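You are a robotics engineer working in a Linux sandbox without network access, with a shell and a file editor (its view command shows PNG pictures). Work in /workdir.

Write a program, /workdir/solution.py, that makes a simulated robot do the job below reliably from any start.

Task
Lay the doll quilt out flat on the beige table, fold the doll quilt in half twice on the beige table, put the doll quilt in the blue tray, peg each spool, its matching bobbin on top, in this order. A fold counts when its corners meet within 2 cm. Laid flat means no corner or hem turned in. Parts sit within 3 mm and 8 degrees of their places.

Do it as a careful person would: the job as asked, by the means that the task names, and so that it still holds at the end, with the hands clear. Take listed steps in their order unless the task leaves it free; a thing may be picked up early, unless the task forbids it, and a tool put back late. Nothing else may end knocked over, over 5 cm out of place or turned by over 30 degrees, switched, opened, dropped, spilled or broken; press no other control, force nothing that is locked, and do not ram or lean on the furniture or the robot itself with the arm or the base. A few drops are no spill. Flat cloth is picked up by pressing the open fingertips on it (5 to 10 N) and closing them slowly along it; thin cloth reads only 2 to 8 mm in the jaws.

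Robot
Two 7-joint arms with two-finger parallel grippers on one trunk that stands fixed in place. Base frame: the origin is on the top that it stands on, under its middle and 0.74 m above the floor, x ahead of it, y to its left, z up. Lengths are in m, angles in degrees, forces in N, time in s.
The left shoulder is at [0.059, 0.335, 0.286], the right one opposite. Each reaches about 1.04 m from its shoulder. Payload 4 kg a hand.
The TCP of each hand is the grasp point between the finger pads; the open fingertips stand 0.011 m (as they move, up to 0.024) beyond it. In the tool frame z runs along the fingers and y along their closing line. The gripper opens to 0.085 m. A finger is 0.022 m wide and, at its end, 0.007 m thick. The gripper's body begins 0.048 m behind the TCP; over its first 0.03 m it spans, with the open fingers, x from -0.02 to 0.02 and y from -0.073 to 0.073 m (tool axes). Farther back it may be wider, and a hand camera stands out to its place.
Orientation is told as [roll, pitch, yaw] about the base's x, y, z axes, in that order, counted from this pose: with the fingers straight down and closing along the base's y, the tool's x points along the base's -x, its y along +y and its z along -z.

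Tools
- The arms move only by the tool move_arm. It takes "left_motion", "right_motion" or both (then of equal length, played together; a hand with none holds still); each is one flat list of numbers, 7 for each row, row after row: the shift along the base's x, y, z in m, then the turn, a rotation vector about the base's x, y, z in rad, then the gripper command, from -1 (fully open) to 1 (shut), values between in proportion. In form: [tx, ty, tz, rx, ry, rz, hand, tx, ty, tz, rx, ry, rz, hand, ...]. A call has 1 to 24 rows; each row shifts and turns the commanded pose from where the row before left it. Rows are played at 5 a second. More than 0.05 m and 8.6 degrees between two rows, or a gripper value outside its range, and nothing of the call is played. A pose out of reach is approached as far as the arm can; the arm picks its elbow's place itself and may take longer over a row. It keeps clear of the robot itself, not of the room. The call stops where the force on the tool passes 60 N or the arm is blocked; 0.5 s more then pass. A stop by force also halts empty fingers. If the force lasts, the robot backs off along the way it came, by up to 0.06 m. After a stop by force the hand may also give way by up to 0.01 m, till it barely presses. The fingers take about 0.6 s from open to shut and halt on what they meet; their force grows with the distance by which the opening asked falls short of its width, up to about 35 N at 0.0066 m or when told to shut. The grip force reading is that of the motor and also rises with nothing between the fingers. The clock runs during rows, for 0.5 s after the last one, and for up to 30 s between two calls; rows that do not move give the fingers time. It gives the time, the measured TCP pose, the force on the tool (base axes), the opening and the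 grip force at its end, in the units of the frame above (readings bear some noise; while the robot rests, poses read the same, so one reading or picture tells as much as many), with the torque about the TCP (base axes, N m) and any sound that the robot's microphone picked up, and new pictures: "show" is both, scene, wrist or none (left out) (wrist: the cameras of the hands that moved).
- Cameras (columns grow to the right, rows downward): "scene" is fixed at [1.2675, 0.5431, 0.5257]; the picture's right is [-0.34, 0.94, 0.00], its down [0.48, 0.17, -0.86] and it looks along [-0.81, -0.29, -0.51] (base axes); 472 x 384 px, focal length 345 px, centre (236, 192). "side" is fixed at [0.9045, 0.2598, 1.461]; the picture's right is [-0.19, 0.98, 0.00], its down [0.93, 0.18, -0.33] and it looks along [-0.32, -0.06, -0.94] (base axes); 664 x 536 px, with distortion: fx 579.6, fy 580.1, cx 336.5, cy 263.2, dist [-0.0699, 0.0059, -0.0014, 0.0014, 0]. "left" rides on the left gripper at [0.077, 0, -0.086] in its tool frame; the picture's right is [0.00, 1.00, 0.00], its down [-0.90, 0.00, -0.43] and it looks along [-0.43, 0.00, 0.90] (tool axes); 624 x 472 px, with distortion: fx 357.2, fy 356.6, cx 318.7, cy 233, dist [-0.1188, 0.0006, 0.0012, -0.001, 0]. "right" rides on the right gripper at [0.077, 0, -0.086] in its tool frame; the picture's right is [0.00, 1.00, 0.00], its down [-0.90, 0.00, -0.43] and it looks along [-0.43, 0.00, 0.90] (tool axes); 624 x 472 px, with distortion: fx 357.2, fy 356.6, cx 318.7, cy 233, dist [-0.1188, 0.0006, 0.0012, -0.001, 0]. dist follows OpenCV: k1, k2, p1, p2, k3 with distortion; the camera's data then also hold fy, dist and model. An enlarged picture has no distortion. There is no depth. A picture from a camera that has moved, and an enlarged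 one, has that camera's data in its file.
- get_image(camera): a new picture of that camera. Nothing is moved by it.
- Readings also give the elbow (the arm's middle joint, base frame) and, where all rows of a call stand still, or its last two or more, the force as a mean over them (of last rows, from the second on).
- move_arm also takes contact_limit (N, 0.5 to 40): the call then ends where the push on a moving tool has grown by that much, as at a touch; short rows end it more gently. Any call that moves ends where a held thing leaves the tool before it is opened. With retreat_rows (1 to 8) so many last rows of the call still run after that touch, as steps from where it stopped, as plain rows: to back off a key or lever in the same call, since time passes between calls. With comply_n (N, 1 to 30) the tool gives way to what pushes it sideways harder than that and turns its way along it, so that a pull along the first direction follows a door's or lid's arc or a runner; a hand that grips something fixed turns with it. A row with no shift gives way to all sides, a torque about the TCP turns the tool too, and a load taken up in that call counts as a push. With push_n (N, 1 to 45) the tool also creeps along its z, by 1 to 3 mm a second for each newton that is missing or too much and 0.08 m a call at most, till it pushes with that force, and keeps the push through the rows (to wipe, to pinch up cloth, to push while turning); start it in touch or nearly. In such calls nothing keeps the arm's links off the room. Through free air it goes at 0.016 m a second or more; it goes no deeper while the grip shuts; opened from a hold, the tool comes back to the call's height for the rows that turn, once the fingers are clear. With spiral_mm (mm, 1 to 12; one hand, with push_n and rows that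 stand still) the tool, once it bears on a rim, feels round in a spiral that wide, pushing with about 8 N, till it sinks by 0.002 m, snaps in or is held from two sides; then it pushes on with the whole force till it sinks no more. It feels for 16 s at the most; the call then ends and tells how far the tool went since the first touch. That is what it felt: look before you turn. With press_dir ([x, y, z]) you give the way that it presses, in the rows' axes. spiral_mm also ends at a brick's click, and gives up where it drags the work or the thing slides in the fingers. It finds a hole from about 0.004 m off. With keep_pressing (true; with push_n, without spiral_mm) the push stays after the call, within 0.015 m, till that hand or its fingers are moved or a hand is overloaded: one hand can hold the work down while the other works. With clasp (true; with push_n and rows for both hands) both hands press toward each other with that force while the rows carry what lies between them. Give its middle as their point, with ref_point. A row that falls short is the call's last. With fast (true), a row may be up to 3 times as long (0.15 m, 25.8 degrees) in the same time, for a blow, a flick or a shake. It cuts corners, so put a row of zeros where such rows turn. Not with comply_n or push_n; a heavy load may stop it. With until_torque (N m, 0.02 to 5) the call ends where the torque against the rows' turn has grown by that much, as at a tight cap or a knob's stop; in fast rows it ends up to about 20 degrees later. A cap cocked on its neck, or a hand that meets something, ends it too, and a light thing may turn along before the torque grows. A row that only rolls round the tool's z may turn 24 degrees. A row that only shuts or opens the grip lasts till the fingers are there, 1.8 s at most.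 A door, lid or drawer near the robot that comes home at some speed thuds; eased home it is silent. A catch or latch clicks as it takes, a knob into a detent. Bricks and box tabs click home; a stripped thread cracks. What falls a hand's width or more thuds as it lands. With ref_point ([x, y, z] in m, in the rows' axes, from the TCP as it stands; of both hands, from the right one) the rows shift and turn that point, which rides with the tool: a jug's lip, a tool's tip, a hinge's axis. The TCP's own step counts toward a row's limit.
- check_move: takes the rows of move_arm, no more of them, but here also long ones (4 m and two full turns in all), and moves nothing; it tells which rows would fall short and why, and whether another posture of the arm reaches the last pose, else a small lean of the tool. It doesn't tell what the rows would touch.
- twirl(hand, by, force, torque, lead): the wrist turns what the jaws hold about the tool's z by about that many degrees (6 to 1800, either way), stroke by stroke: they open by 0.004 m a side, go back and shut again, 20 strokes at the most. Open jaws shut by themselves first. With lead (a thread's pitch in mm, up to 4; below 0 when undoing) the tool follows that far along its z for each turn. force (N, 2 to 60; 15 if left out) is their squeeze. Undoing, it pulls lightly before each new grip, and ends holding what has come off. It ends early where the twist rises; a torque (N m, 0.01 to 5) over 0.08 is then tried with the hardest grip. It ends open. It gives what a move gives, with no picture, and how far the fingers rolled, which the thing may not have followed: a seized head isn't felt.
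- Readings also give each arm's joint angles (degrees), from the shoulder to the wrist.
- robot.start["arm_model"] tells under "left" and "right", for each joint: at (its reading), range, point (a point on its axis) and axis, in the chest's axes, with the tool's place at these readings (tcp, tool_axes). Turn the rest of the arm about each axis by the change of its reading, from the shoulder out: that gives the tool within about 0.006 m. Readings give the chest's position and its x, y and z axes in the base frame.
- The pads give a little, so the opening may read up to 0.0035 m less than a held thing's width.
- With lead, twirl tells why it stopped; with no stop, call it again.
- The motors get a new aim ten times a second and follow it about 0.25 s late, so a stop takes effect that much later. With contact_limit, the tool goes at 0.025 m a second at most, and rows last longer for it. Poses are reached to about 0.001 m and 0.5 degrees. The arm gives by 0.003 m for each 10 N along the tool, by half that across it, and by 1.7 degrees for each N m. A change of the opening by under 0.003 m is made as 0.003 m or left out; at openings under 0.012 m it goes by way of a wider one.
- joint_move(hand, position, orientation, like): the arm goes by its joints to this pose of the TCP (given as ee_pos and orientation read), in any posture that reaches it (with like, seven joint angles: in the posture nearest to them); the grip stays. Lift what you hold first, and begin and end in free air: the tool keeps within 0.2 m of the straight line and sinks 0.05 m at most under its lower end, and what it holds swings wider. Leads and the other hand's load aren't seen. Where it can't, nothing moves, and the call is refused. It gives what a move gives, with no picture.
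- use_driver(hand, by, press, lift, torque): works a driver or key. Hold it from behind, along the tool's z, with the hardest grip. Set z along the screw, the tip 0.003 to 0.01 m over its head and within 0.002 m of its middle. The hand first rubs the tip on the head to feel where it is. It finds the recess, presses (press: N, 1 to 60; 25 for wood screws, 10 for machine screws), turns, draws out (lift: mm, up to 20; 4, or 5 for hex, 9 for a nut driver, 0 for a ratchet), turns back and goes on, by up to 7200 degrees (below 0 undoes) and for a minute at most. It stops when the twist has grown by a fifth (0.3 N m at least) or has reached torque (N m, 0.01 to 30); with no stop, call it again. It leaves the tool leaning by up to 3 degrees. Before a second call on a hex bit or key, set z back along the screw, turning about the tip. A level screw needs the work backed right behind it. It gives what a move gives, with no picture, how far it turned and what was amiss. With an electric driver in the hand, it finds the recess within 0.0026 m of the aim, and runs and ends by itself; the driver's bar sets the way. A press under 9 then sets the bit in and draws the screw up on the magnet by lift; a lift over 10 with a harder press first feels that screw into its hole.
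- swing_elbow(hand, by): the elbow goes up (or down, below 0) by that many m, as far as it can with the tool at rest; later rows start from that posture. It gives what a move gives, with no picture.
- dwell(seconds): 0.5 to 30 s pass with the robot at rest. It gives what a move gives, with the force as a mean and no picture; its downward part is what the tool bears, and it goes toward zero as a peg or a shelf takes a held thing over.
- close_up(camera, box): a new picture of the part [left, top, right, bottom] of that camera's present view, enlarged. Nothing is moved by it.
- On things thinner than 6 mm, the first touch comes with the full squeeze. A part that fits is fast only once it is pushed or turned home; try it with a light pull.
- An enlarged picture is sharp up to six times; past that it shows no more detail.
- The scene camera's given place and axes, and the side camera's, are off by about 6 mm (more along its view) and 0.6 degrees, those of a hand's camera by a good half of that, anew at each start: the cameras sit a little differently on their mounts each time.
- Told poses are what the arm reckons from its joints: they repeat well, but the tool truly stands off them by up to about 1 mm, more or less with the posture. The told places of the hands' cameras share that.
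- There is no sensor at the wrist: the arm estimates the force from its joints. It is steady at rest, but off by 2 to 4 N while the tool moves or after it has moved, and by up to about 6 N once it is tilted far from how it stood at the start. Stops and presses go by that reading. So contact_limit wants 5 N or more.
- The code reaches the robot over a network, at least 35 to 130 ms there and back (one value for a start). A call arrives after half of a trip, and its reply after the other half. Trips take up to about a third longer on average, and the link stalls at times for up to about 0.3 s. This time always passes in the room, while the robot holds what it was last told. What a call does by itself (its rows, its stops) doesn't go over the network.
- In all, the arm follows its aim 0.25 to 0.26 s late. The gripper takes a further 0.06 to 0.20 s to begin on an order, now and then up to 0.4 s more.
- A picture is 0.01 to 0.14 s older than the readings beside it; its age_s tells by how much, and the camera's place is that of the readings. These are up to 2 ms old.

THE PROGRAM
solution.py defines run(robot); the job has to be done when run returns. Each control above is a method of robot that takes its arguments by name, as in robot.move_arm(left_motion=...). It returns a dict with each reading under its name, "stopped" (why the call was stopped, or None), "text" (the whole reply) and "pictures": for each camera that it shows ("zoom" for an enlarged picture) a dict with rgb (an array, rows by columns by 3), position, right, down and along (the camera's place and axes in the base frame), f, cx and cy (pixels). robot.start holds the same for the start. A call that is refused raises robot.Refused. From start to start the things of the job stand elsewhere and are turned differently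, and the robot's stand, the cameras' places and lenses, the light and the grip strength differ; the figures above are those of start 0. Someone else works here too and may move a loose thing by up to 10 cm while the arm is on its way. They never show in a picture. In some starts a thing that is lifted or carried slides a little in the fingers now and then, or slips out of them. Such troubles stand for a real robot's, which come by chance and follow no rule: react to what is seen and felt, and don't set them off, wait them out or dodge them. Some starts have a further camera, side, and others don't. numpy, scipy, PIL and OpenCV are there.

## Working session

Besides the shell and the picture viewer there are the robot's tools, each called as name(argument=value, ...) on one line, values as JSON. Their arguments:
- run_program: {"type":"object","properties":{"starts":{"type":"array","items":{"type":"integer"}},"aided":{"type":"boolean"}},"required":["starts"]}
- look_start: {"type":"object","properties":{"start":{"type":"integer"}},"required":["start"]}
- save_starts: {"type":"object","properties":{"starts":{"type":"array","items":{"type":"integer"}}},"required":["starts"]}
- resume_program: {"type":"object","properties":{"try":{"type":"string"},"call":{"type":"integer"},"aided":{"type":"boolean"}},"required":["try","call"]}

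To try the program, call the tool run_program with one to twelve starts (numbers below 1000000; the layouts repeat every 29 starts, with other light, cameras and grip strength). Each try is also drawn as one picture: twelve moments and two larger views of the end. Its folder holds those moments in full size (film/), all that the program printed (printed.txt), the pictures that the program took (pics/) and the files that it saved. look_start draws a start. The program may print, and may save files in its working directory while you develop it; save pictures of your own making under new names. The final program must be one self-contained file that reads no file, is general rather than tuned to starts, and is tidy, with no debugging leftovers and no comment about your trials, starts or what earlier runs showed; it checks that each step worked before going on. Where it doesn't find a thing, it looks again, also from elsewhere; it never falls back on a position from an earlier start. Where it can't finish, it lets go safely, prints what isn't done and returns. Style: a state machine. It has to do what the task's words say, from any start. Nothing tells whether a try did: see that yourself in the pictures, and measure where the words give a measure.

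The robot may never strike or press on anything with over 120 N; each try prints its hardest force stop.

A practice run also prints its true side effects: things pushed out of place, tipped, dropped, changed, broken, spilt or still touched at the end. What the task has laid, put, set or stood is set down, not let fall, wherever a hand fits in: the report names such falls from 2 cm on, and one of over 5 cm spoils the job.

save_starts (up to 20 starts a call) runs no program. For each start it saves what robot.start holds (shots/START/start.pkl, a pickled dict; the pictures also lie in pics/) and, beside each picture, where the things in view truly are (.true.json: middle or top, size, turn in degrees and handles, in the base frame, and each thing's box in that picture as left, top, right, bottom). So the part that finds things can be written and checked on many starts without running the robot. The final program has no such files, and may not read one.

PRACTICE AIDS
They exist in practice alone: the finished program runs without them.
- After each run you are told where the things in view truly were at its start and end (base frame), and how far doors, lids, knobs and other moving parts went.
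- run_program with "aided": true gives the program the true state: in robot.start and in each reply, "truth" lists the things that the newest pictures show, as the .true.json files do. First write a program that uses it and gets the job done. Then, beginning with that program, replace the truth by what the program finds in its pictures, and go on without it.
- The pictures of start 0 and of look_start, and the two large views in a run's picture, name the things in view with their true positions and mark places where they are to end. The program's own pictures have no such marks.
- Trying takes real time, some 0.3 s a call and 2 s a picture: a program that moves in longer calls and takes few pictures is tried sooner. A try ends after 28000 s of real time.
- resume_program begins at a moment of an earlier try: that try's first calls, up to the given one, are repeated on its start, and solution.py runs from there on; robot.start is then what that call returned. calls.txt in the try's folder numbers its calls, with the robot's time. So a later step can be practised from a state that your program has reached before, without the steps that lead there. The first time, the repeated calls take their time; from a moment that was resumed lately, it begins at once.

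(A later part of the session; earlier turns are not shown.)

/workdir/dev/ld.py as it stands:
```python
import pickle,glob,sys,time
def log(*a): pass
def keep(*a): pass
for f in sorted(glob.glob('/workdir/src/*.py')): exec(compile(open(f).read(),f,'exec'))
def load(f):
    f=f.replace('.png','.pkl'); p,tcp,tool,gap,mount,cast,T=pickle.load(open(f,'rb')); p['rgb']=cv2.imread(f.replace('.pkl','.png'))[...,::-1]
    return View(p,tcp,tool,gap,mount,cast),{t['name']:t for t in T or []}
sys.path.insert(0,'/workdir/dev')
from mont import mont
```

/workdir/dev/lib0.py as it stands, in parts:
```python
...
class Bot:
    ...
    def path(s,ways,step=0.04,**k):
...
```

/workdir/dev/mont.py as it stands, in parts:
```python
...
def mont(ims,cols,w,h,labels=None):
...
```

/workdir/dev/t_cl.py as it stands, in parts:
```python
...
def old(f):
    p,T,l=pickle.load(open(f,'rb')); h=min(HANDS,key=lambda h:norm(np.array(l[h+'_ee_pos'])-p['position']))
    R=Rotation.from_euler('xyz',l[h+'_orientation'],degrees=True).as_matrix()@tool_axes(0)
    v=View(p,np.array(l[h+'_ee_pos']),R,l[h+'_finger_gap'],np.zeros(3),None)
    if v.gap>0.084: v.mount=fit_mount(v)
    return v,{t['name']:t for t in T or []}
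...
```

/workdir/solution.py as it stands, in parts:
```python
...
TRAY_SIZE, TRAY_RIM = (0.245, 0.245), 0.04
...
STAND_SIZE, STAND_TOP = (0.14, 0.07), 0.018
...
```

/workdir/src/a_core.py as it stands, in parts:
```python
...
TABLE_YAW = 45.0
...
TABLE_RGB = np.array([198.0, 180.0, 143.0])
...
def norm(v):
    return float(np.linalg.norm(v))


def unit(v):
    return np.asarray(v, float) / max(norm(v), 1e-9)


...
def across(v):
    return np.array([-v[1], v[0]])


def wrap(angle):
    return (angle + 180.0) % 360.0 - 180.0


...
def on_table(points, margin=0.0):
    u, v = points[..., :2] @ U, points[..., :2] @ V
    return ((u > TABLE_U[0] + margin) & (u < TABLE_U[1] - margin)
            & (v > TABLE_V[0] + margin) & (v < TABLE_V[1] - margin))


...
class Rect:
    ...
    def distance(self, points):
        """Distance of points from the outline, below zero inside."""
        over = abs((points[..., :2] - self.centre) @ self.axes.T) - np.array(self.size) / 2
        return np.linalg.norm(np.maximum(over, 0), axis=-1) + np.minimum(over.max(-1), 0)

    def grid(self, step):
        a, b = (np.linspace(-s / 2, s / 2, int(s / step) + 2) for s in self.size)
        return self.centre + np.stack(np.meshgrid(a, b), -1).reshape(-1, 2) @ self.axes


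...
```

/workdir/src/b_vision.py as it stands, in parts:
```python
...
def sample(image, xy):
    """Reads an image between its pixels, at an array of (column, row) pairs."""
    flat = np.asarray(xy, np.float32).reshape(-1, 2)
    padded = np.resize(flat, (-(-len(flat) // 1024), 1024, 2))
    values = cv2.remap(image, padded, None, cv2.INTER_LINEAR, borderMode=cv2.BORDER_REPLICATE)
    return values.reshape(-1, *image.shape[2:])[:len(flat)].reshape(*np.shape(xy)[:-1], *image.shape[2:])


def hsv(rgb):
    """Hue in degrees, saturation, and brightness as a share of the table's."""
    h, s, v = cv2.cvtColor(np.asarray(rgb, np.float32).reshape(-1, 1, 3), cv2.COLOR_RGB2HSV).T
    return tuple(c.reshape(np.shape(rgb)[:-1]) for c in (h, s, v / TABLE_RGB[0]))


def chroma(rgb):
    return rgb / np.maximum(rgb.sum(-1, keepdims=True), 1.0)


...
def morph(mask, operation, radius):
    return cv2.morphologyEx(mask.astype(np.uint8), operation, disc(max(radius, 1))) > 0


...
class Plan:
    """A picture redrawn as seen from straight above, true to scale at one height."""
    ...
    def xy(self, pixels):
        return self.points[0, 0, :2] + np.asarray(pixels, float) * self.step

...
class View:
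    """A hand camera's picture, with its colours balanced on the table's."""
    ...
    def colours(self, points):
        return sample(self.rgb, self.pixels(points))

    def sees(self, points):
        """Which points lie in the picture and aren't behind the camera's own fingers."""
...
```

View /workdir/start0/pics/000_side.png

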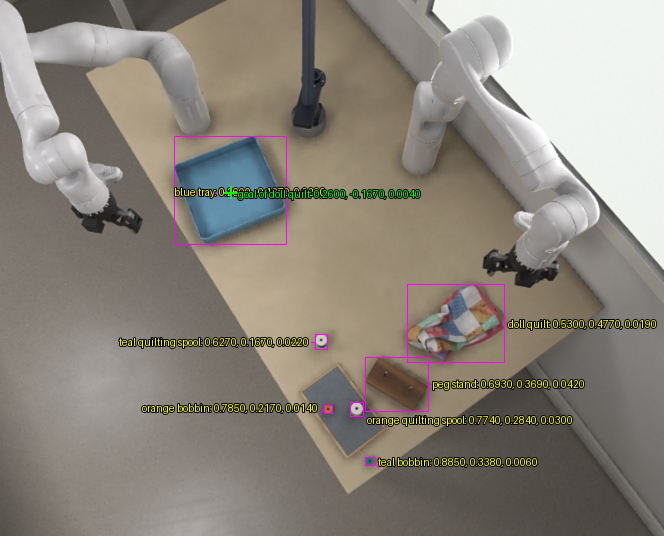

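```bash
cd /workdir; for i in 5 6 7 8 9 10 11 12; do echo "#### e$i"; cat dev/e$i.py; done
```

```text
#### e5
def grab(b,spec,w=0.04,first=0.007,side=0.014,together=False):
    # spec: {hand:(corner,closing dir inward,side dir inward)}
    G={h:c+e*(first+w/2)+s*side for h,(c,e,s) in spec.items()}
    Y={h:easy_yaw(h,G[h],ang(e)-90) for h,(c,e,s) in spec.items()}
    S={h:e*w/2 for h,(c,e,s) in spec.items()}
    if together: pinch2(b,G,Y,S,w)
    else:
        for h in spec: pinch2(b,{h:G[h]},Y,S,w)
def run(robot):
    b=Bot2(robot)
    b.mv('left',dict(gap=0.06),dict(),dict(),dict(p=at(b.pos('left'),0.15)))
    C,c=b.Q(); C=C[:,:2]
    e=unit(C[1]-C[0]); s=np.array([-e[1],e[0]]); s*=np.sign(s@(c[:2]-C[0]))
    grab(b,{'left':(C[0],e,s),'right':(C[1],-e,s)})
    pl,pr=b.pos('left'),b.pos('right'); L=np.linalg.norm(pl-pr); log('span',L)
    a0=ang(pl-pr); Y={h:b.state(h)[3] for h in HS}
    def both(m,z,s,a=90):
        u=dirn(a)*s/2; m=np.array(m); return dict(p=at(m+u,z),yaw=Y['left']+a-a0),dict(p=at(m-u,z),yaw=Y['right']+a-a0)
    m=(pl+pr)[:2]/2; S=0.238
    pair(b,[both(m,0.12,min(L,S),a0),both([0.40,0.17],0.37,min(L,S)),both([0.40,0.17],0.37,S)],0.04); b.rep('hang')
    b.pic('scene',tag='1')
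    pair(b,[both([0.27,0.17],0.37,S),both([0.30,0.18],0.30,S),both([0.50,0.19],0.10,S),both([0.555,0.19],0.05,S),both([0.56,0.19],0.033,S)],0.03); b.rep('flat')
    b.pic('scene',tag='2')
    spread(b,HS,{'left':np.array([0,1.]),'right':np.array([0,-1.])},w=0.04)
    b.mv('left',dict(p=[0.45,0.5,0.25]))
    look(b,'right',np.array([0.42,0.15]),-135,'3',0.4); b.rep('end')
    C,c=b.Q(); C=C[:,:2]
    # fold the near hem onto the far one
    A,B,A2,B2=C[3],C[2],C[0],C[1]
    e=unit(B-A); s=unit(A2+B2-A-B)
    grab(b,{'left':(A,e,s),'right':(B,-e,s)},together=True)
    pl,pr=b.pos('left'),b.pos('right'); D=np.linalg.norm((A2+B2-A-B)/2)
    W=[]
    for f,z,t in((0.0,0.05,0),(0.2,0.11,0),(0.5,0.17,10),(0.8,0.09,25),(0.93,0.04,30)):
        W.append(tuple(dict(p=at(p[:2]+s*(D-0.014)*f,z),tilt=-s*t) for p in(pl,pr)))
    pair(b,W,0.03); b.rep('folded')
    b.pic('scene',tag='4')
    b.move({h:[dict(gap=0.04,tilt=-s*30),dict(tilt=-s*30),dict(tilt=-s*30),dict(p=at(b.pos(h)[:2]+s*0.04,0.10))] for h in HS}); b.rep('released')
    b.mv('left',dict(p=[0.45,0.5,0.25]))
    look(b,'right',np.array([0.42,0.15]),-135,'5',0.4); b.rep('end')
#### e6
U,V=dirn(45),dirn(135); M=np.array([0.44,0.18])
def grab(b,spec,w=0.05,first=0.004,side=0.018):
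    G={h:c+e*(first+w/2)+s*side for h,(c,e,s) in spec.items()}
    Y={h:easy_yaw(h,G[h],ang(e)-90) for h,(c,e,s) in spec.items()}
    pinch2(b,G,Y,{h:e*w/2 for h,(c,e,s) in spec.items()},w)
def view(b,tag):
    b.mv('left',dict(p=[0.48,0.5,0.25]))
    look(b,'right',M,-135,tag,0.4); b.rep('view '+tag)
    C,c=b.Q(); return C[:,:2],c[:2]
def letgo(b,hs,d):
    b.move({h:[dict(gap=0.06),dict(),dict(),dict(p=at(b.pos(h)[:2]+d*0.02,0.11))] for h in hs}); b.rep('released',hs)
def run(robot):
    b=Bot2(robot)
    S=np.linalg.norm(b.pos('left')-b.pos('right'))
    def both(v,z): m=M+V*v; return dict(p=at(m+U*S/2,z),yaw=-135),dict(p=at(m-U*S/2,z),yaw=-135)
    pair(b,[both(-0.15,0.37),both(-0.21,0.35),both(-0.18,0.29),both(0.08,0.06),both(0.113,0.036)],0.03); b.rep('flat')
    b.pic('scene',tag='1')
    letgo(b,HS,V)
    C,c=view(b,'2')
    A,B,A2,B2=C[0],C[1],C[3],C[2]
    e=unit(B-A); s=unit(A2+B2-A-B)
    grab(b,{'left':(A,s,e),'right':(B,s,-e)})
    P={h:b.pos(h)[:2] for h in HS}; T={'left':A2+e*0.018-s*0.05,'right':B2-e*0.018-s*0.05}
    pair(b,[tuple(dict(p=at(P[h]+(T[h]-P[h])*f,z)) for h in HS) for f,z in((0.0,0.05),(0.15,0.10),(0.5,0.145),(0.85,0.07),(1,0.04))],0.03); b.rep('folded')
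    b.pic('scene',tag='3')
    letgo(b,HS,s)
    C,c=view(b,'4')
    # second fold with one hand
    A=(C[0]+C[3])/2; B=(C[1]+C[2])/2; e=unit(B-A); n=np.array([-e[1],e[0]]); n*=np.sign(n@(c-A))
    b.mv('right',dict(p=[0.4,-0.2,0.25]))
    grab(b,{'left':(A+n*0.08,e,n)},side=0)
    P=b.pos('left')[:2]; T=B+n*0.08-e*0.05
    b.mv('left',*[dict(p=at(P+(T-P)*f,z)) for f,z in((0.0,0.05),(0.15,0.10),(0.5,0.145),(0.85,0.075),(1,0.045))],step=0.03); b.rep('folded')
    b.pic('scene',tag='5')
    letgo(b,['left'],e)
    C,c=view(b,'6')
#### e7
U,V=dirn(45),dirn(135); M=np.array([0.44,0.18])
def view(b,tag):
    b.mv('left',dict(p=[0.48,0.5,0.25]))
    look(b,'right',M,-135,tag,0.4); b.rep('view '+tag,[])
    C,c=b.Q(); return C[:,:2],c[:2]
def letgo(b,hs,d):
    b.move({h:[dict(gap=0.05),dict(),dict(),dict(p=at(b.pos(h)[:2]+d*0.0,0.11))] for h in hs}); b.rep('released',hs)
def run(robot):
    b=Bot2(robot)
    S=np.linalg.norm(b.pos('left')-b.pos('right'))
    def both(v,z): m=M+V*v; return dict(p=at(m+U*S/2,z),yaw=-135),dict(p=at(m-U*S/2,z),yaw=-135)
    pair(b,[both(0.16,0.37),both(0.22,0.34),both(0.19,0.29),both(-0.02,0.10),both(-0.11,0.07),both(-0.075,0.033)],0.03); b.rep('flat')
    b.pic('scene',tag='1')
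    spread(b,HS,{'left':-V*1.3+U*0.25,'right':-V*1.3-U*0.25},w=0.05,extra=0.02)
    C,c=view(b,'2')
    A,B=(C[0]+C[3])/2,(C[1]+C[2])/2; e=unit(B-A); n=np.array([-e[1],e[0]]); n*=np.sign(n@V)
    G={'left':A+e*0.016,'right':B-e*0.016}
    pinch2(b,G,{h:easy_yaw(h,G[h],ang(n)-90) for h in HS},{h:np.zeros(2) for h in HS})
    pair(b,[tuple(dict(p=at(G[h]+n*v,z)) for h in HS) for v,z in((0.0,0.05),(-0.08,0.20),(-0.10,0.20),(-0.07,0.15),(0.04,0.05),(0.08,0.035))],0.03); b.rep('folded')
    b.pic('scene',tag='3')
    letgo(b,HS,n)
    C,c=view(b,'4')
    A=(C[0]+C[3])/2; B=(C[1]+C[2])/2; e=unit(B-A); n=np.array([-e[1],e[0]]); n*=np.sign(n@(c-A))
    b.mv('right',dict(p=[0.4,-0.2,0.25]))
    g=(A+B)/2+n*0.082
    pinch2(b,{'left':g},{'left':easy_yaw('left',g,ang(e)-90)},{'left':np.zeros(2)},w=0.06)
    b.mv('left',*[dict(p=at(g-e*v,z)) for v,z in((0.0,0.05),(-0.08,0.21),(-0.10,0.21),(-0.07,0.15),(0.04,0.05),(0.08,0.04))],step=0.03); b.rep('folded',['left'])
    b.pic('scene',tag='5')
    letgo(b,['left'],e)
    C,c=view(b,'6')
#### e8
U,V=dirn(45),dirn(135); M=np.array([0.44,0.18])
def view(b,tag,M=M):
    b.mv('left',dict(p=[0.48,0.5,0.25],yaw=-135))
    look(b,'right',M,-135,tag,0.4); b.rep('view '+tag,[])
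    C,c=b.Q(); return C[:,:2],c[:2]
def letgo(b,hs,T=None):
    k=lambda h: dict(tilt=T[h]) if T else {}
    b.move({h:[dict(gap=0.05,**k(h)),k(h),k(h),dict(p=at(b.pos(h)[:2],0.11),**k(h))] for h in hs}); b.rep('released',hs)
def run(robot):
    b=Bot2(robot)
    C,c=b.Q(); C=C[:,:2]; c=c[:2]
    A=(C[0]+C[3])/2; B=(C[1]+C[2])/2; e=unit(B-A); n=np.array([-e[1],e[0]]); n*=np.sign(n@(c-A))
    m=(A+B)/2; G={'right':m+n*0.016,'left':m+n*0.146}; T={'left':-n*8,'right':n*8}
    Y={'left':ang(n)+180,'right':ang(n)}
    b.move({h:[dict(p=at(G[h]+T[h]*-0.01,0.2),yaw=Y[h],tilt=T[h],gap=0.06),dict(p=at(G[h],0.1),tilt=T[h]),dict(p=at(G[h],0.034),tilt=T[h])] for h in HS}); b.rep('over')
    b.move({h:[dict(p=at(G[h],0.005),tilt=T[h])] for h in G},step=0.005,contact_limit=6); b.rep('touch')
    b.raw({h:[[0,0,0,0,0,0,x] for x in np.linspace(b.grip[h],1,5)[1:]]+[[0,0,0,0,0,0,1]] for h in G},push_n=7); b.rep('closed')
    pair(b,[tuple(dict(p=at(G[h]-e*v,z),tilt=T[h]) for h in HS) for v,z in((0.0,0.05),(-0.08,0.21),(-0.10,0.21),(-0.07,0.15),(0.04,0.05),(0.10,0.04))],0.03); b.rep('folded')
    b.pic('scene',tag='1')
    letgo(b,HS,T)
    b.move({'left':[dict(p=[0.45,0.42,0.2])],'right':[dict(p=[0.5,0.0,0.2])]})
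    C,c=view(b,'2')
    b.mv('right',dict(p=[0.5,-0.3,0.25]))
    k=C.mean(0); g=k+n*0.07-e*0.028
    pinch2(b,{'left':g},{'left':easy_yaw('left',g,ang(e)-90)},{'left':-e*0.025},w=0.05)
    t=np.array([0.269,-0.157]); g=b.pos('left')[:2]
    b.mv('left',dict(p=at(g,0.05)),dict(p=at(g-e*0.05,0.24)),dict(p=at(t-e*0.085,0.24)),dict(p=at(t-e*0.085,0.18)),dict(p=at(t-e*0.05,0.13)),dict(p=at(t+e*0.06,0.07)),dict(p=at(t+e*0.035,0.043)),step=0.03); b.rep('in',['left'])
    b.pic('scene',tag='3'); b.pic('left',tag='4')
    letgo(b,['left'])
    look(b,'left',t,150,'5',0.2); b.rep('end')
#### e9
U,V=dirn(45),dirn(135); M=np.array([0.44,0.18])
def view(b,tag,M=M):
    b.mv('left',dict(p=[0.48,0.5,0.25],yaw=-135))
    look(b,'right',M,-135,tag,0.4); b.rep('view '+tag,[])
    C,c=b.Q(); return C[:,:2],c[:2]
def letgo(b,hs,T=None,gap=0.05):
    k=lambda h: dict(tilt=T[h]) if T else {}
    b.move({h:[dict(gap=gap,**k(h)),k(h),k(h),dict(p=at(b.pos(h)[:2],0.11),**k(h))] for h in hs}); b.rep('released',hs)
def duo(b,G,Y,T,w):
    b.move({h:[dict(p=at(G[h]+T[h]*-0.01,0.2),yaw=Y[h],tilt=T[h],gap=w),dict(p=at(G[h],0.1),tilt=T[h]),dict(p=at(G[h],0.036),tilt=T[h])] for h in HS})
    b.move({h:[dict(p=at(G[h],0.005),tilt=T[h])] for h in G},step=0.005,contact_limit=6); b.rep('touch')
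    b.raw({h:[[0,0,0,0,0,0,x] for x in np.linspace(b.grip[h],1,5)[1:]]+[[0,0,0,0,0,0,1]] for h in G},push_n=7); b.rep('closed')
def run(robot):
    b=Bot2(robot)
    C,c=b.Q(); C=C[:,:2]; c=c[:2]
    A=(C[0]+C[3])/2; B=(C[1]+C[2])/2; e=unit(A-B); n=np.array([-e[1],e[0]]); n*=np.sign(n@(c-A))
    m=(A+B)/2; G={'right':m+n*0.016,'left':m+n*0.146}; T={'left':-n*8,'right':n*8}
    Y={'left':ang(n)+180,'right':ang(n)}
    duo(b,G,Y,T,0.06)
    pair(b,[tuple(dict(p=at(G[h]+e*v,z),tilt=T[h]) for h in HS) for v,z in((0.0,0.05),(0,0.2),(-0.17,0.2),(-0.17,0.18))],0.04); b.rep('hang')
    pair(b,[tuple(dict(p=at(G[h]+e*v,z),tilt=T[h]) for h in HS) for v,z in((-0.10,0.15),(0.02,0.055),(0.05,0.04))],0.03); b.rep('folded')
    letgo(b,HS,T)
    b.move({'left':[dict(p=[0.45,0.42,0.2])],'right':[dict(p=[0.5,0.0,0.2])]})
    C,c=view(b,'1')
    b.mv('right',dict(p=[0.5,0.0,0.2]))
    r=(C[1]+C[2]+C[3])/3+e*0.164
    G={'right':r+n*0.02-e*0.012,'left':r+n*0.145-e*0.012}
    duo(b,G,Y,T,0.05)
    b.pic('left',tag='2'); b.pic('right',tag='3')
    t=np.array([0.269,-0.157]); m=(G['left']+G['right'])/2
    def both(c,z,lean): return tuple(dict(p=at(c+G[h]-m,z),tilt=T[h]-e*lean) for h in HS)
    pair(b,[both(m,0.05,0),both(m-e*0.12,0.23,0),both(t-e*0.095,0.23,25),both(t-e*0.095,0.19,25)],0.04); b.rep('hang')
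    pair(b,[both(t-e*0.05,0.155,25),both(t+e*0.045,0.065,20),both(t+e*0.065,0.045,15)],0.03); b.rep('in')
    b.pic('scene',tag='4')
    letgo(b,HS,{h:T[h]-e*15 for h in HS},0.035)
    b.mv('right',dict(p=[0.5,-0.25,0.25]))
    look(b,'left',t,150,'5',0.2); b.rep('end')
#### e10
U,V=dirn(45),dirn(135); M=np.array([0.44,0.18])
def view(b,tag,M=M):
    b.mv('left',dict(p=[0.48,0.5,0.25],yaw=-135))
    look(b,'right',M,-135,tag,0.4); b.rep('view '+tag,[])
    C,c=b.Q(); return C[:,:2],c[:2]
def letgo(b,hs,T=None,gap=0.05):
    k=lambda h: dict(tilt=T[h]) if T else {}
    b.move({h:[dict(gap=gap,**k(h)),k(h),k(h),dict(p=at(b.pos(h)[:2],0.11),**k(h))] for h in hs}); b.rep('released',hs)
def duo(b,G,Y,T,w):
    b.move({h:[dict(p=at(G[h]+T[h]*-0.01,0.2),yaw=Y[h],tilt=T[h],gap=w),dict(p=at(G[h],0.1),tilt=T[h]),dict(p=at(G[h],0.036),tilt=T[h])] for h in HS})
    b.move({h:[dict(p=at(G[h],0.005),tilt=T[h])] for h in G},step=0.005,contact_limit=6); b.rep('touch')
    b.raw({h:[[0,0,0,0,0,0,x] for x in np.linspace(b.grip[h],1,5)[1:]]+[[0,0,0,0,0,0,1]] for h in G},push_n=7); b.rep('closed')

def uv(b,tag):
    C,c=b.Q(); D=(C-C[2])*1000
    log(tag,'rel c2 (u,v,z):',[(int(d[:2]@U),int(d[:2]@V),int(d[2])) for d in D])
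def run(robot):
    b=Bot2(robot)
    C,c=b.Q(); C=C[:,:2]; c=c[:2]
    A=(C[0]+C[3])/2; B=(C[1]+C[2])/2; e=unit(A-B); n=np.array([-e[1],e[0]]); n*=np.sign(n@(c-A))
    m=(A+B)/2; G={'right':m+n*0.016,'left':m+n*0.146}
    Y={'left':ang(n),'right':ang(n)}
    T={'left':-n*8,'right':n*8}
    b.move({h:[dict(p=at(G[h]+T[h]*-0.01,0.1),yaw=Y[h],tilt=T[h],gap=0.06)] for h in HS})
    for l,r in((0,0),(5,5),(8,8),(5,15),(10,15),(5,25),(15,15)):
        T={'left':-n*l,'right':n*r}
        rows={h+'_motion':[float(x) for x in(*(at(G[h],0.03)-b.pos(h)),*Rot.from_matrix(pose_rot(Y[h],T[h])@b.rot(h).T).as_rotvec(),b.grip[h])] for h in HS}
        log(l,r,robot.check_move(**rows)['text'][:400])
    T={'left':-n*10,'right':n*15}
    duo(b,G,Y,T,0.06); uv(b,'closed')
    pair(b,[tuple(dict(p=at(G[h]+e*v,z),tilt=T[h]) for h in HS) for v,z in((0.0,0.05),(0,0.22),(-0.17,0.22),(-0.17,0.20))],0.04); b.rep('hang'); uv(b,'hang')
    pair(b,[tuple(dict(p=at(G[h]+e*v,z),tilt=T[h]) for h in HS) for v,z in((-0.11,0.16),(0.0,0.05),(0.02,0.033))],0.03); uv(b,'low')
    pair(b,[tuple(dict(p=at(G[h]+e*v,z),tilt=T[h]) for h in HS) for v,z in((0.08,0.033),)],0.03); b.rep('folded'); uv(b,'dragged')
    letgo(b,HS,T); uv(b,'released')
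    b.move({'left':[dict(p=[0.45,0.42,0.2])],'right':[dict(p=[0.5,0.0,0.2])]})
    C,c=view(b,'1')
    b.mv('right',dict(p=[0.5,0.0,0.2]))
    r=(C[1]+C[2]+C[3])/3+e*0.164
    G={'right':r+n*0.02-e*0.005,'left':r+n*0.145-e*0.005}
    duo(b,G,Y,T,0.04); uv(b,'repinched')
    b.pic('left',tag='2'); b.pic('right',tag='3')
    t=np.array([0.269,-0.157]); m=(G['left']+G['right'])/2
    def both(c,z,lean): return tuple(dict(p=at(c+G[h]-m,z),tilt=T[h]-e*lean) for h in HS)
    pair(b,[both(m,0.05,0),both(m-e*0.12,0.24,0),both(t-e*0.085,0.24,25),both(t-e*0.085,0.2,25)],0.04); b.rep('hang'); uv(b,'hang')
    pair(b,[both(t-e*0.04,0.16,25),both(t+e*0.05,0.06,20),both(t+e*0.075,0.04,15)],0.03); b.rep('in')
    b.pic('scene',tag='4')
    letgo(b,HS,{h:T[h]-e*15 for h in HS},0.03); uv(b,'tray')
    b.mv('right',dict(p=[0.5,-0.25,0.25]))
    look(b,'left',t,150,'5',0.2); b.rep('end')
#### e11
U,V=dirn(45),dirn(135); M=np.array([0.44,0.18])
def view(b,tag,M=M):
    b.mv('left',dict(p=[0.48,0.5,0.25],yaw=-135))
    look(b,'right',M,-135,tag,0.4); b.rep('view '+tag,[])
    C,c=b.Q(); return C[:,:2],c[:2]
def letgo(b,hs,T=None,gap=0.05):
    k=lambda h: dict(tilt=T[h]) if T else {}
    b.move({h:[dict(gap=gap,**k(h)),k(h),k(h),dict(p=at(b.pos(h)[:2],0.11),**k(h))] for h in hs}); b.rep('released',hs)
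def duo(b,G,Y,T,w):
    b.move({h:[dict(p=at(G[h]+T[h]*-0.01,0.2),yaw=Y[h],tilt=T[h],gap=w),dict(p=at(G[h],0.1),tilt=T[h]),dict(p=at(G[h],0.036),tilt=T[h])] for h in HS})
    b.move({h:[dict(p=at(G[h],0.005),tilt=T[h])] for h in G},step=0.005,contact_limit=6); b.rep('touch')
    b.raw({h:[[0,0,0,0,0,0,x] for x in np.linspace(b.grip[h],1,5)[1:]]+[[0,0,0,0,0,0,1]] for h in G},push_n=7); b.rep('closed')

def uv(b,tag):
    C,c=b.Q(); D=(C-C[2])*1000
    log(tag,'rel c2 (u,v,z):',[(int(d[:2]@U),int(d[:2]@V),int(d[2])) for d in D])

def run(robot):
    b=Bot2(robot)
    C,c=b.Q(); C=C[:,:2]; c=c[:2]
    A=(C[0]+C[3])/2; B=(C[1]+C[2])/2; e=unit(A-B); n=np.array([-e[1],e[0]]); n*=np.sign(n@(c-A))
    m=(A+B)/2; G={'right':m+n*0.016,'left':m+n*0.146}
    Y={'left':ang(n),'right':ang(n)}
    T={'left':-n*8,'right':n*10}
    b.move({h:[dict(p=at(G[h]+T[h]*-0.01,0.15),yaw=Y[h],tilt=T[h],gap=0.08)] for h in HS})
    duo(b,G,Y,T,0.08); uv(b,'closed')
    def P(v,z,lean=0): return tuple(dict(p=at(G[h]+e*v-n*0.02,z),tilt=T[h]-e*lean) for h in HS)
    pair(b,[P(0,0.05),P(0,0.22),P(-0.15,0.22),P(-0.15,0.19)],0.04); uv(b,'hang'); b.pic('right',tag='1')
    pair(b,[P(-0.09,0.145),P(0.01,0.05),P(0.05,0.04)],0.03); uv(b,'+u lean 0'); b.pic('right',tag='2')
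    pair(b,[P(0.05,0.22),P(0.10,0.22),P(0.10,0.20)],0.04)
    pair(b,[P(0.05,0.145),P(-0.05,0.05),P(-0.08,0.04)],0.03); uv(b,'-u lean 0'); b.pic('right',tag='3')
    pair(b,[P(-0.08,0.04,-25)],0.03); uv(b,'-u then lean 25')
    pair(b,[P(-0.05,0.22,-25),P(0.14,0.22,-35),P(0.14,0.20,-35)],0.04); uv(b,'hang 45'); b.pic('right',tag='4')
    pair(b,[P(0.09,0.145,-35),P(-0.01,0.055,-35),P(-0.04,0.045,-35)],0.03); uv(b,'-u lean 45'); b.pic('right',tag='5'); b.rep('x')
    letgo(b,HS,{h:T[h]+e*35 for h in HS},0.03); uv(b,'released')
    b.move({'left':[dict(p=[0.45,0.42,0.2])],'right':[dict(p=[0.5,0.0,0.2])]})
    C,c=view(b,'6')
#### e12
U,V=dirn(45),dirn(135); M=np.array([0.44,0.18])
def view(b,tag,M=M):
    b.mv('left',dict(p=[0.48,0.5,0.25],yaw=-135))
    look(b,'right',M,-135,tag,0.4); b.rep('view '+tag,[])
    C,c=b.Q(); return C[:,:2],c[:2]
def letgo(b,hs,T=None,gap=0.05):
    k=lambda h: dict(tilt=T[h]) if T else {}
    b.move({h:[dict(gap=gap,**k(h)),k(h),k(h),dict(p=at(b.pos(h)[:2],0.11),**k(h))] for h in hs}); b.rep('released',hs)
def duo(b,G,Y,T,w):
    b.move({h:[dict(p=at(G[h]+T[h]*-0.01,0.2),yaw=Y[h],tilt=T[h],gap=w),dict(p=at(G[h],0.1),tilt=T[h]),dict(p=at(G[h],0.036),tilt=T[h])] for h in HS})
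    b.move({h:[dict(p=at(G[h],0.005),tilt=T[h])] for h in G},step=0.005,contact_limit=6); b.rep('touch')
    b.raw({h:[[0,0,0,0,0,0,x] for x in np.linspace(b.grip[h],1,5)[1:]]+[[0,0,0,0,0,0,1]] for h in G},push_n=7); b.rep('closed')

def uv(b,tag):
    C,c=b.Q(); D=(C-C[2])*1000
    log(tag,'rel c2 (u,v,z):',[(int(d[:2]@U),int(d[:2]@V),int(d[2])) for d in D])

def run(robot):
    b=Bot2(robot)
    C,c=b.Q(); C=C[:,:2]; c=c[:2]
    A=(C[0]+C[3])/2; B=(C[1]+C[2])/2; e=unit(A-B); n=np.array([-e[1],e[0]]); n*=np.sign(n@(c-A))
    m=(A+B)/2; G={'right':m+n*0.018,'left':m+n*0.146}
    Y={'left':ang(n)+180,'right':ang(n)+180}
    T={'left':-n*8,'right':n*10}
    b.move({h:[dict(p=at(G[h]+T[h]*-0.01,0.15),yaw=Y[h],tilt=T[h],gap=0.06)] for h in HS})
    duo(b,G,Y,T,0.06); uv(b,'closed')
    m=(G['left']+G['right'])/2; a0=ang(n)
    def P(c,z,a=45,lean=0):
        n=dirn(a); f=dirn(a-90)
        return dict(p=at(c+n*0.064,z),yaw=a+180,tilt=-n*8-f*lean),dict(p=at(c-n*0.064,z),yaw=a+180,tilt=n*10-f*lean)
    pair(b,[P(m,0.05,a0),P(m,0.22,a0),P(M+V*0.03,0.22,105),P(M+V*0.09,0.22,75),P(M+V*0.14,0.22,45)],0.04); uv(b,'hang'); b.rep('hang')
    pair(b,[P(M+V*0.14,0.19,45,35),P(M+V*0.09,0.15,45,35),P(M+V*0.0,0.065,45,35),P(M-V*0.03,0.055,45,35)],0.03); uv(b,'drag'); b.pic('right',tag='1'); b.rep('x')
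    pair(b,[P(M-V*0.04,0.04,45,35)],0.03); uv(b,'low')
    T={h:P(M,0,45,35)[i]['tilt'] for i,h in enumerate(HS)}
    b.move({h:[dict(gap=0.03,tilt=T[h]),dict(tilt=T[h]),dict(tilt=T[h]),dict(p=at(b.pos(h)[:2]-V*0.05,0.07),tilt=T[h]),dict(p=at(b.pos(h)[:2]-V*0.06,0.15),tilt=T[h])] for h in HS}); uv(b,'released')
    b.move({'left':[dict(p=[0.55,0.35,0.2])],'right':[dict(p=[0.4,0.0,0.2])]})
    C,c=view(b,'2')
    b.mv('right',dict(p=[0.5,-0.3,0.25]))
    k=C.mean(0); d=unit(c-k); g=k+d*0.06
    pinch2(b,{'left':g},{'left':easy_yaw('left',g,ang(d)-90)},{'left':d*0.0},w=0.08); uv(b,'pinched'); b.pic('left',tag='3')
    t=np.array([0.269,-0.157]); y=b.state('left')[3]
    o=min((dirn(a) for a in(0,90,180,270)),key=lambda o:o@d); y2=y+wrap(ang(o)-ang(-d)); log('turn',y,y2)
    b.mv('left',dict(p=at(g,0.05)),dict(p=at(g+d*0.05,0.26)),dict(p=at(t-o*0.10,0.26),yaw=y2),dict(p=at(t-o*0.10,0.20)),dict(p=at(t-o*0.05,0.14)),dict(p=at(t+o*0.04,0.07)),dict(p=at(t+o*0.025,0.042)),step=0.03); b.rep('in',['left']); uv(b,'in')
    b.pic('left',tag='4')
    spread(b,['left'],{'left':o},w=0.07); uv(b,'tray')
    look(b,'left',t,150,'5',0.2); b.rep('end')
```

```bash
cd /workdir; ls runs | tr '\n' ' '; cat runs/019*/log.txt | grep -v "^     [lr]" | cut -c1-220; python3 - <<'E'
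import json
d=json.load(open('/workdir/shots/0/pics/000_side.true.json')) if __import__('os').path.exists('/workdir/shots/0/pics/000_side.true.json') else None
print(json.dumps(d)[:3000])
E
```

```text
003_start0 004_start1 004_start14 004_start18 004_start4 005_start1 005_start14 005_start18 005_start2 005_start23 005_start25 005_start3 005_start4 005_start5 005_start6 005_start8 005_start9 006_start1 006_start25 006_start3 006_start4 006_start5 006_start8 007_start5 008_start5 009_start5 010_start5 011_start5 012_start5 013_start5 014_start5 015_start5 016_start5 017_start5 018_start5 019_start5 020_start0 020_start10 020_start13 020_start18 020_start2 020_start21 020_start23 020_start24 020_start27 020_start7 021_start0 021_start10 021_start13 021_start2 021_start20 021_start21 [touch] t=93.4 real=8 stop=stopped in row 5 (left hand): the force on the tool changed by as much
     Q [[0.609, 0.236, 0.001], [0.369, 0.002, 0.009], [0.361, 0.001, 0.001], [0.602, 0.236, 0.001]] 0.52 0.014
[closed] t=101.2 real=35 stop=None
     Q [[0.586, 0.237, 0.002], [0.379, 0.025, 0.01], [0.375, 0.021, 0.002], [0.583, 0.235, 0.001]] 0.44 0.026
closed rel c2 (u,v,z): [(301, 3, 0), (5, 0, 8), (0, 0, 0), (298, 4, -1)]
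hang rel c2 (u,v,z): [(15, -21, 0), (-1, 4, 9), (0, 0, 0), (19, -18, -4)]
[hang] t=105.5 real=56 stop=None
     Q [[0.292, 0.227, 0.041], [0.262, 0.233, 0.05], [0.266, 0.231, 0.041], [0.293, 0.232, 0.037]] 0.06 0.211
drag rel c2 (u,v,z): [(18, -9, 0), (-1, -8, 9), (0, 0, 0), (20, 0, 0)]
[x] t=109.2 real=77 stop=None
     Q [[0.306, 0.213, 0.001], [0.291, 0.2, 0.011], [0.286, 0.207, 0.001], [0.301, 0.221, 0.001]] 0.24 0.051
low rel c2 (u,v,z): [(17, -7, 0), (0, -8, 9), (0, 0, 0), (20, 0, 0)]
released rel c2 (u,v,z): [(17, -7, 0), (0, -9, 9), (0, 0, 0), (19, 0, 0)]
[view 2] t=118.1 real=95 stop=None
     Q [[0.308, 0.209, 0.001], [0.296, 0.195, 0.011], [0.29, 0.202, 0.001], [0.304, 0.216, 0.001]] 0.27 0.018
[touch] t=128.2 real=107 stop=stopped in row 6 (left hand): the force on the tool changed by as much
     Q [[0.308, 0.208, 0.0], [0.296, 0.195, 0.011], [0.29, 0.201, 0.001], [0.304, 0.216, 0.001]] 0.27 0.018
[closed] t=136.4 real=145 stop=None
     Q [[0.348, 0.207, 0.0], [0.335, 0.197, 0.01], [0.332, 0.206, 0.001], [0.347, 0.217, 0.001]] 0.21 0.039
pinched rel c2 (u,v,z): [(12, -10, -1), (-4, -8, 9), (0, 0, 0), (18, -2, 0)]
turn 88.70000000000002 89.99606349801712
[in] t=144.5 real=190 stop=None
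     Q [[0.224, -0.241, 0.01], [0.214, -0.159, 0.012], [0.22, -0.149, 0.006], [0.235, -0.143, 0.005]] 0.19 0.053
in rel c2 (u,v,z): [(-62, -67, 4), (-11, -2, 6), (0, 0, 0), (14, -6, -1)]
[spread] t=147.4 real=204 stop=None
     Q [[0.219, -0.242, 0.01], [0.182, -0.157, 0.013], [0.195, -0.148, 0.005], [0.218, -0.143, 0.005]] 0.22 0.038
tray rel c2 (u,v,z): [(-49, -83, 5), (-14, 2, 8), (0, 0, 0), (19, -12, 0)]
[end] t=151.0 real=210 stop=None
     Q [[0.219, -0.242, 0.01], [0.183, -0.157, 0.013], [0.195, -0.148, 0.005], [0.218, -0.143, 0.005]] 0.22 0.038
{"time_s": 0.0, "things": [{"name": "doll quilt", "centre": [0.53, 0.477, 0.019], "corners": [[0.568, 0.377, 0.004], [0.616, 0.482, 0.009], [0.497, 0.623, 0.001], [0.403, 0.528, 0.021]], "top_z": 0.066, "own_corners": [[0.569, 0.499, 0.003], [0.582, 0.421, 0.001], [0.423, 0.541, 0.001], [0.497, 0.623, 0.001]], "lies_open": 0.26, "box": [407, 284, 504, 362]}, {"name": "beige table", "top": [0.172, 0.082, 0.0], "size": [1.42, 0.8], "yaw": 45.0}, {"name": "basket", "top": [0.26, -0.167, 0.004], "size": [0.239, 0.239], "yaw": 35.0}, {"name": "peg stand", "centre": [0.693, 0.369, 0.042], "size": [0.14, 0.07, 0.083], "yaw": 70.0, "tilt": 0, "foot_top_z": [0.0, 0.083], "box": [365, 357, 428, 411]}, {"name": "teal quilting spool", "centre": [0.627, 0.167, 0.022], "size": [0.028, 0.027, 0.044], "yaw": -77.0, "tilt": 0, "foot_top_z": [0.0, 0.044], "box": [315, 334, 327, 349]}, {"name": "teal bobbin", "centre": [0.885, 0.338, 0.006], "size": [0.02, 0.019, 0.012], "yaw": -5.0, "tilt": 0, "foot_top_z": [0.0, 0.012], "box": [365, 457, 374, 465]}, {"name": "orange quilting spool", "centre": [0.774, 0.284, 0.03], "size": [0.028, 0.027, 0.044], "yaw": 47.0, "tilt": 0, "foot_top_z": [0.008, 0.052], "box": [350, 402, 363, 416]}, {"name": "orange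 bobbin", "centre": [0.785, 0.217, 0.014], "size": [0.02, 0.019, 0.012], "yaw": 47.0, "tilt": 0, "foot_top_z": [0.008, 0.02], "box": [324, 405, 332, 413]}, {"name": "blue tray", "centre": [0.26, -0.167, 0.02], "size": [0.245, 0.245, 0.04], "yaw": 35.0, "tilt": 0, "foot_top_z": [0.0, 0.04], "box": [174, 136, 286, 244]}]}
```

```bash
cd /workdir; git init -q . 2>/dev/null; printf 'runs\nshots\nview\npics\nstart0\n__pycache__\n' > .gitignore; git add -A >/dev/null 2>&1; git -c user.name=me -c user.email=me@x commit -qm "parts, vision" 2>&1 | tail -1
git mv src/d_parts.py src/e_parts.py
cat > src/d_quilt.py <<'E'


# ---------------------------------------------------------------------------- the quilt's shape

QUILT_SIDE, QUILT_TOP = 0.335, 0.003
OUTLINE_STEP = 0.002


@dataclass
class Hem:
    """A stretch of binding on the outline, running counterclockwise, and which ends are corners."""
    points: np.ndarray
    corner_ends: tuple

    @property
    def length(self):
        return (len(self.points) - 1) * OUTLINE_STEP

    def spot(self, distance):
        """The point that far along, and the direction into the cloth there."""
        i = int(np.clip(round(distance / OUTLINE_STEP), 0, len(self.points) - 1))
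        near = self.points[max(i - 7, 2):min(i + 8, len(self.points) - 2)]
        return self.points[i], across(unit(near[-1] - near[0]))


class Quilt:
    """The quilt as seen from above: its outline, its hems on the outline, and its own corners."""

    def __init__(self, plan, mask, binding):
        self.plan, self.mask, self.binding = plan, mask, binding
        self.area = mask.sum() * plan.step**2
        self.centre = plan.points[mask][:, :2].mean(0)
        contours, _ = cv2.findContours(mask.astype(np.uint8), cv2.RETR_EXTERNAL, cv2.CHAIN_APPROX_NONE)
        rim = ndimage.gaussian_filter1d(plan.xy(max(contours, key=len)[::-1, 0]), 1.5, axis=0, mode="wrap")
        walked = np.r_[0, np.cumsum(np.linalg.norm(np.diff(rim, axis=0), axis=1))]
        self.outline = np.stack([np.interp(np.arange(0, walked[-1], OUTLINE_STEP), walked, c) for c in rim.T], 1)
        ahead, behind = (self.direction(*span) for span in ((0, 8), (-8, 0)))
        self.turn = np.degrees(np.angle(ahead / behind))
        inward = self.direction(-3, 3) * 1j
        self.inward = np.c_[inward.real, inward.imag]
        self.hidden = self.outline[~self.probe(plan.seen, -0.006)]
        bound = np.mean([self.probe(binding, depth) for depth in (0.001, 0.002, 0.003, 0.004, 0.005)], 0) > 0.5
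        self.is_hem = ndimage.median_filter(bound & self.probe(plan.seen, -0.006), 7, mode="wrap")
        sharp = (abs(self.turn) > 40) & (abs(self.turn) == ndimage.maximum_filter1d(abs(self.turn), 13, mode="wrap"))
        between_hems = ndimage.uniform_filter1d(self.is_hem * 1.0, 25, mode="wrap") > 0.9
        self.corners = np.flatnonzero(sharp & between_hems & (self.turn > 60) & (self.turn < 125))
        self.hems = self.split_hems(np.flatnonzero(sharp | ~self.is_hem))

    def direction(self, start, end):
        """The outline's direction between two offsets from each of its points, as complex numbers."""
        chord = (np.roll(self.outline, -end, 0) - np.roll(self.outline, -start, 0)) @ [1, 1j] + 1e-9
        return chord / abs(chord)

    def probe(self, mask, depth):
        return sample(mask.astype(np.float32), self.plan.pixel(self.outline + depth * self.inward)) > 0.5

    def split_hems(self, breaks):
        count = len(self.outline)
        return [Hem(self.outline[np.arange(a, b + 1) % count], (a in self.corners, b % count in self.corners))
                for a, b in zip(breaks, np.r_[breaks[1:], breaks[:1] + count]) if (b - a) * OUTLINE_STEP > 0.03]

    @property
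    def box(self):
        """The least rectangle round it, its first axis the one nearer to the table's length."""
        middle, size, angle = cv2.minAreaRect(self.outline.astype(np.float32) * 1000)
        turns = int(np.round((TABLE_YAW - angle) / 90))
        return Rect(np.array(middle) / 1000, angle + 90 * turns, tuple(np.roll(size, turns) / 1000))

    @property
    def flat(self):
        """Whether all four corners and hems lie out at their full length."""
        corners = self.outline[self.corners]
        sides = np.linalg.norm(corners - np.roll(corners, 1, 0), axis=1)
        return bool(len(corners) == 4 and sides.min() > QUILT_SIDE - 0.016
                    and self.is_hem.mean() > 0.95 and self.area > 0.95 * QUILT_SIDE**2)

    def drift(self, view, xy):
        """How far the cloth round xy lies from where this plan has it, by a closer view.

        None if the view doesn't show the same cloth there.
        """
        close = view.plan(xy, 0.05, QUILT_TOP, 0.001)
        before = sample(self.plan.rgb, self.plan.pixel(View.grid(xy, 0.064, QUILT_TOP, 0.001)))
        before, now = (cv2.GaussianBlur(chroma(rgb), (0, 0), 1.5) for rgb in (before, close.rgb))
        seen = morph(close.seen, cv2.MORPH_ERODE, 3)
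        misfit = cv2.matchTemplate(before, now, cv2.TM_SQDIFF, mask=seen.astype(np.uint8)) / max(seen.sum(), 1)
        misfit = cv2.resize(misfit, None, fx=5, fy=5, interpolation=cv2.INTER_CUBIC)
        least, _, pixel, _ = cv2.minMaxLoc(misfit)
        drift = ((misfit.shape[0] - 1) / 2 - np.array(pixel)) * 0.0002
        log('drift', drift.round(4), round(least / now[seen].var(0).sum(), 2))  #DBG
        return drift if least < 0.45 * now[seen].var(0).sum() and abs(drift).max() < 0.013 else None


def find_quilt(views, near, scene):
    """The quilt in a plan pieced together from these views, or None."""
    points = View.grid(near, 0.4, QUILT_TOP, 0.001)
    plan = Plan(points, np.zeros(points.shape, np.float32), np.zeros(points.shape[:2], bool), 0.001)
    other = np.zeros_like(plan.seen)
    for view in views:
        new = view.sees(points) & ~plan.seen
        plan.rgb[new] = view.colours(points[new])
        plan.seen |= new
        other[new] = scene.shows_things(view, points[new], plan.rgb[new])
    rgb = cv2.GaussianBlur(plan.rgb, (0, 0), 1.0)
    h, s, _ = hsv(rgb)
    usable = morph(plan.seen, cv2.MORPH_ERODE, 2) & on_table(points, 0.004) & ~other
    binding = (abs(wrap(h + 13.5)) < 8.5) & (s > 0.35) & usable
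    cloth = (np.linalg.norm(chroma(rgb) - chroma(TABLE_RGB), axis=-1) > 0.03) & usable
    cloth = morph(ndimage.binary_fill_holes(morph(cloth, cv2.MORPH_CLOSE, 2)), cv2.MORPH_OPEN, 2)
    labels, count = ndimage.label(cloth)
    votes = np.bincount(labels[binding], minlength=count + 2)[1:]
    if votes.max() < 150:
        return None
    return Quilt(plan, morph(labels == 1 + votes.argmax(), cv2.MORPH_ERODE, 1), binding)
E
cat > dev/t_q.py <<'E'
exec(open('dev/t_cl.py').read().split("if __name__")[0])
class S0:
    def __init__(s,T):
        s.r=[(Rect(np.array(T[n]['centre'][:2]),T[n]['yaw'],sz),z) for n,sz,z in(('peg stand',STAND_SIZE,.021),('blue tray',TRAY_SIZE,.04)) if n in T]
    def shows_things(s,view,pts,rgb):
        m=np.zeros(len(pts),bool)
        for r,z in s.r: m|=r.distance(pts)<0.012
        return m
def draw(q,T=None):
    P=q.plan; im=np.ascontiguousarray(P.rgb[...,::-1].clip(0,255).astype(np.uint8))
    px=lambda p:tuple(np.round(P.pixel(p)).astype(int).tolist())
    for p in q.outline: cv2.circle(im,px(p),1,(0,0,0),-1)
    for i,h in enumerate(q.hems):
        for p in h.points: cv2.circle(im,px(p),1,[(0,255,0),(255,255,0),(0,255,255)][i%3],-1)
    for i in q.corners: cv2.circle(im,px(q.outline[i]),7,(255,0,0),2)
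    if T and 'doll quilt' in T:
        for c in T['doll quilt']['own_corners']: cv2.drawMarker(im,px(np.array(c)),(0,0,255),0,9,2)
    c=np.array(px(q.centre)).clip(240,im.shape[0]-240)
    return im[c[1]-240:c[1]+240,c[0]-240:c[0]+240][::-1]
if __name__=='__main__':
    ims=[];lab=[]
    for f in sys.argv[1:]:
        v,T=old(f); c=np.array(T['doll quilt']['centre'][:2]); t=time.time(); q=find_quilt([v],c,S0(T))
        print(f,round(time.time()-t,2),'area',round(q.area/QUILT_SIDE**2,3),'flat',q.flat,'box',np.round(q.box.size,4),round(q.box.angle,1),'hidden',len(q.hidden),[(round(h.length,3),''.join('C' if e else '-' for e in h.corner_ends)) for h in q.hems])
        ims.append(draw(q,T)); lab.append(f[5:-4])
    cv2.imwrite('view/a.png',mont(ims,4,400,400,lab))
E
python3 dev/t_q.py runs/013_start5/v_{2,4}.pkl runs/012_start5/v_2.pkl runs/019_start5/v_2.pkl runs/006_start{1,3,4,8}/v_2.pkl runs/020_start{0,2,10,23}/v_a.pkl
```

```text
bash: line 88: git: command not found
runs/013_start5/v_2.pkl 0.23 area 0.988 flat False box [0.3389 0.3359] 45.0 hidden 25 [(0.082, '--'), (0.122, '--'), (0.102, '--'), (0.056, '--'), (0.046, '--'), (0.04, '--'), (0.034, '--'), (0.048, '--'), (0.04, 'C-'), (0.096, '--'), (0.048, '--')]
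runs/013_start5/v_4.pkl 0.25 area 0.506 flat False box [0.3423 0.1698] 44.7 hidden 0 [(0.072, '--'), (0.19, '-C'), (0.056, 'C-'), (0.096, '--')]
runs/012_start5/v_2.pkl 0.25 area 0.885 flat False box [0.3399 0.3036] 44.0 hidden 12 [(0.232, '--'), (0.064, '--'), (0.13, '--'), (0.044, '--'), (0.062, '--'), (0.148, '--')]
runs/019_start5/v_2.pkl 0.24 area 0.264 flat False box [0.1838 0.1728] 46.7 hidden 0 [(0.082, '--'), (0.036, '--'), (0.046, '--'), (0.056, '--'), (0.038, '--')]
runs/006_start1/v_2.pkl 0.26 area 0.61 flat False box [0.5516 0.2576] 74.8 hidden 0 [(0.178, '--'), (0.032, '--'), (0.046, '--')]
runs/006_start3/v_2.pkl 0.23 area 0.501 flat False box [0.4992 0.2365] 83.7 hidden 3 [(0.156, '--'), (0.048, '-C'), (0.304, 'C-')]
runs/006_start4/v_2.pkl 0.23 area 0.442 flat False box [0.4612 0.2255] 76.7 hidden 5 [(0.07, '-C'), (0.058, 'C-'), (0.048, '--'), (0.058, '--'), (0.032, '--')]
runs/006_start8/v_2.pkl 0.25 area 0.585 flat False box [0.5156 0.2598] 76.7 hidden 0 [(0.19, '--'), (0.19, '--')]
runs/020_start0/v_a.pkl 0.22 area 0.258 flat False box [0.1486 0.2517] 44.6 hidden 0 [(0.036, '--')]
runs/020_start2/v_a.pkl 0.25 area 0.301 flat False box [0.1956 0.2281] 55.5 hidden 0 [(0.178, '-C'), (0.076, '--')]
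runs/020_start10/v_a.pkl 0.23 area 0.253 flat False box [0.1674 0.2276] 33.0 hidden 15 [(0.192, '--'), (0.05, '--')]
runs/020_start23/v_a.pkl 0.23 area 0.31 flat False box [0.2004 0.232 ] 61.5 hidden 0 [(0.098, '--'), (0.056, '--'), (0.068, '--'), (0.036, '--')]bash: git: command not found
```

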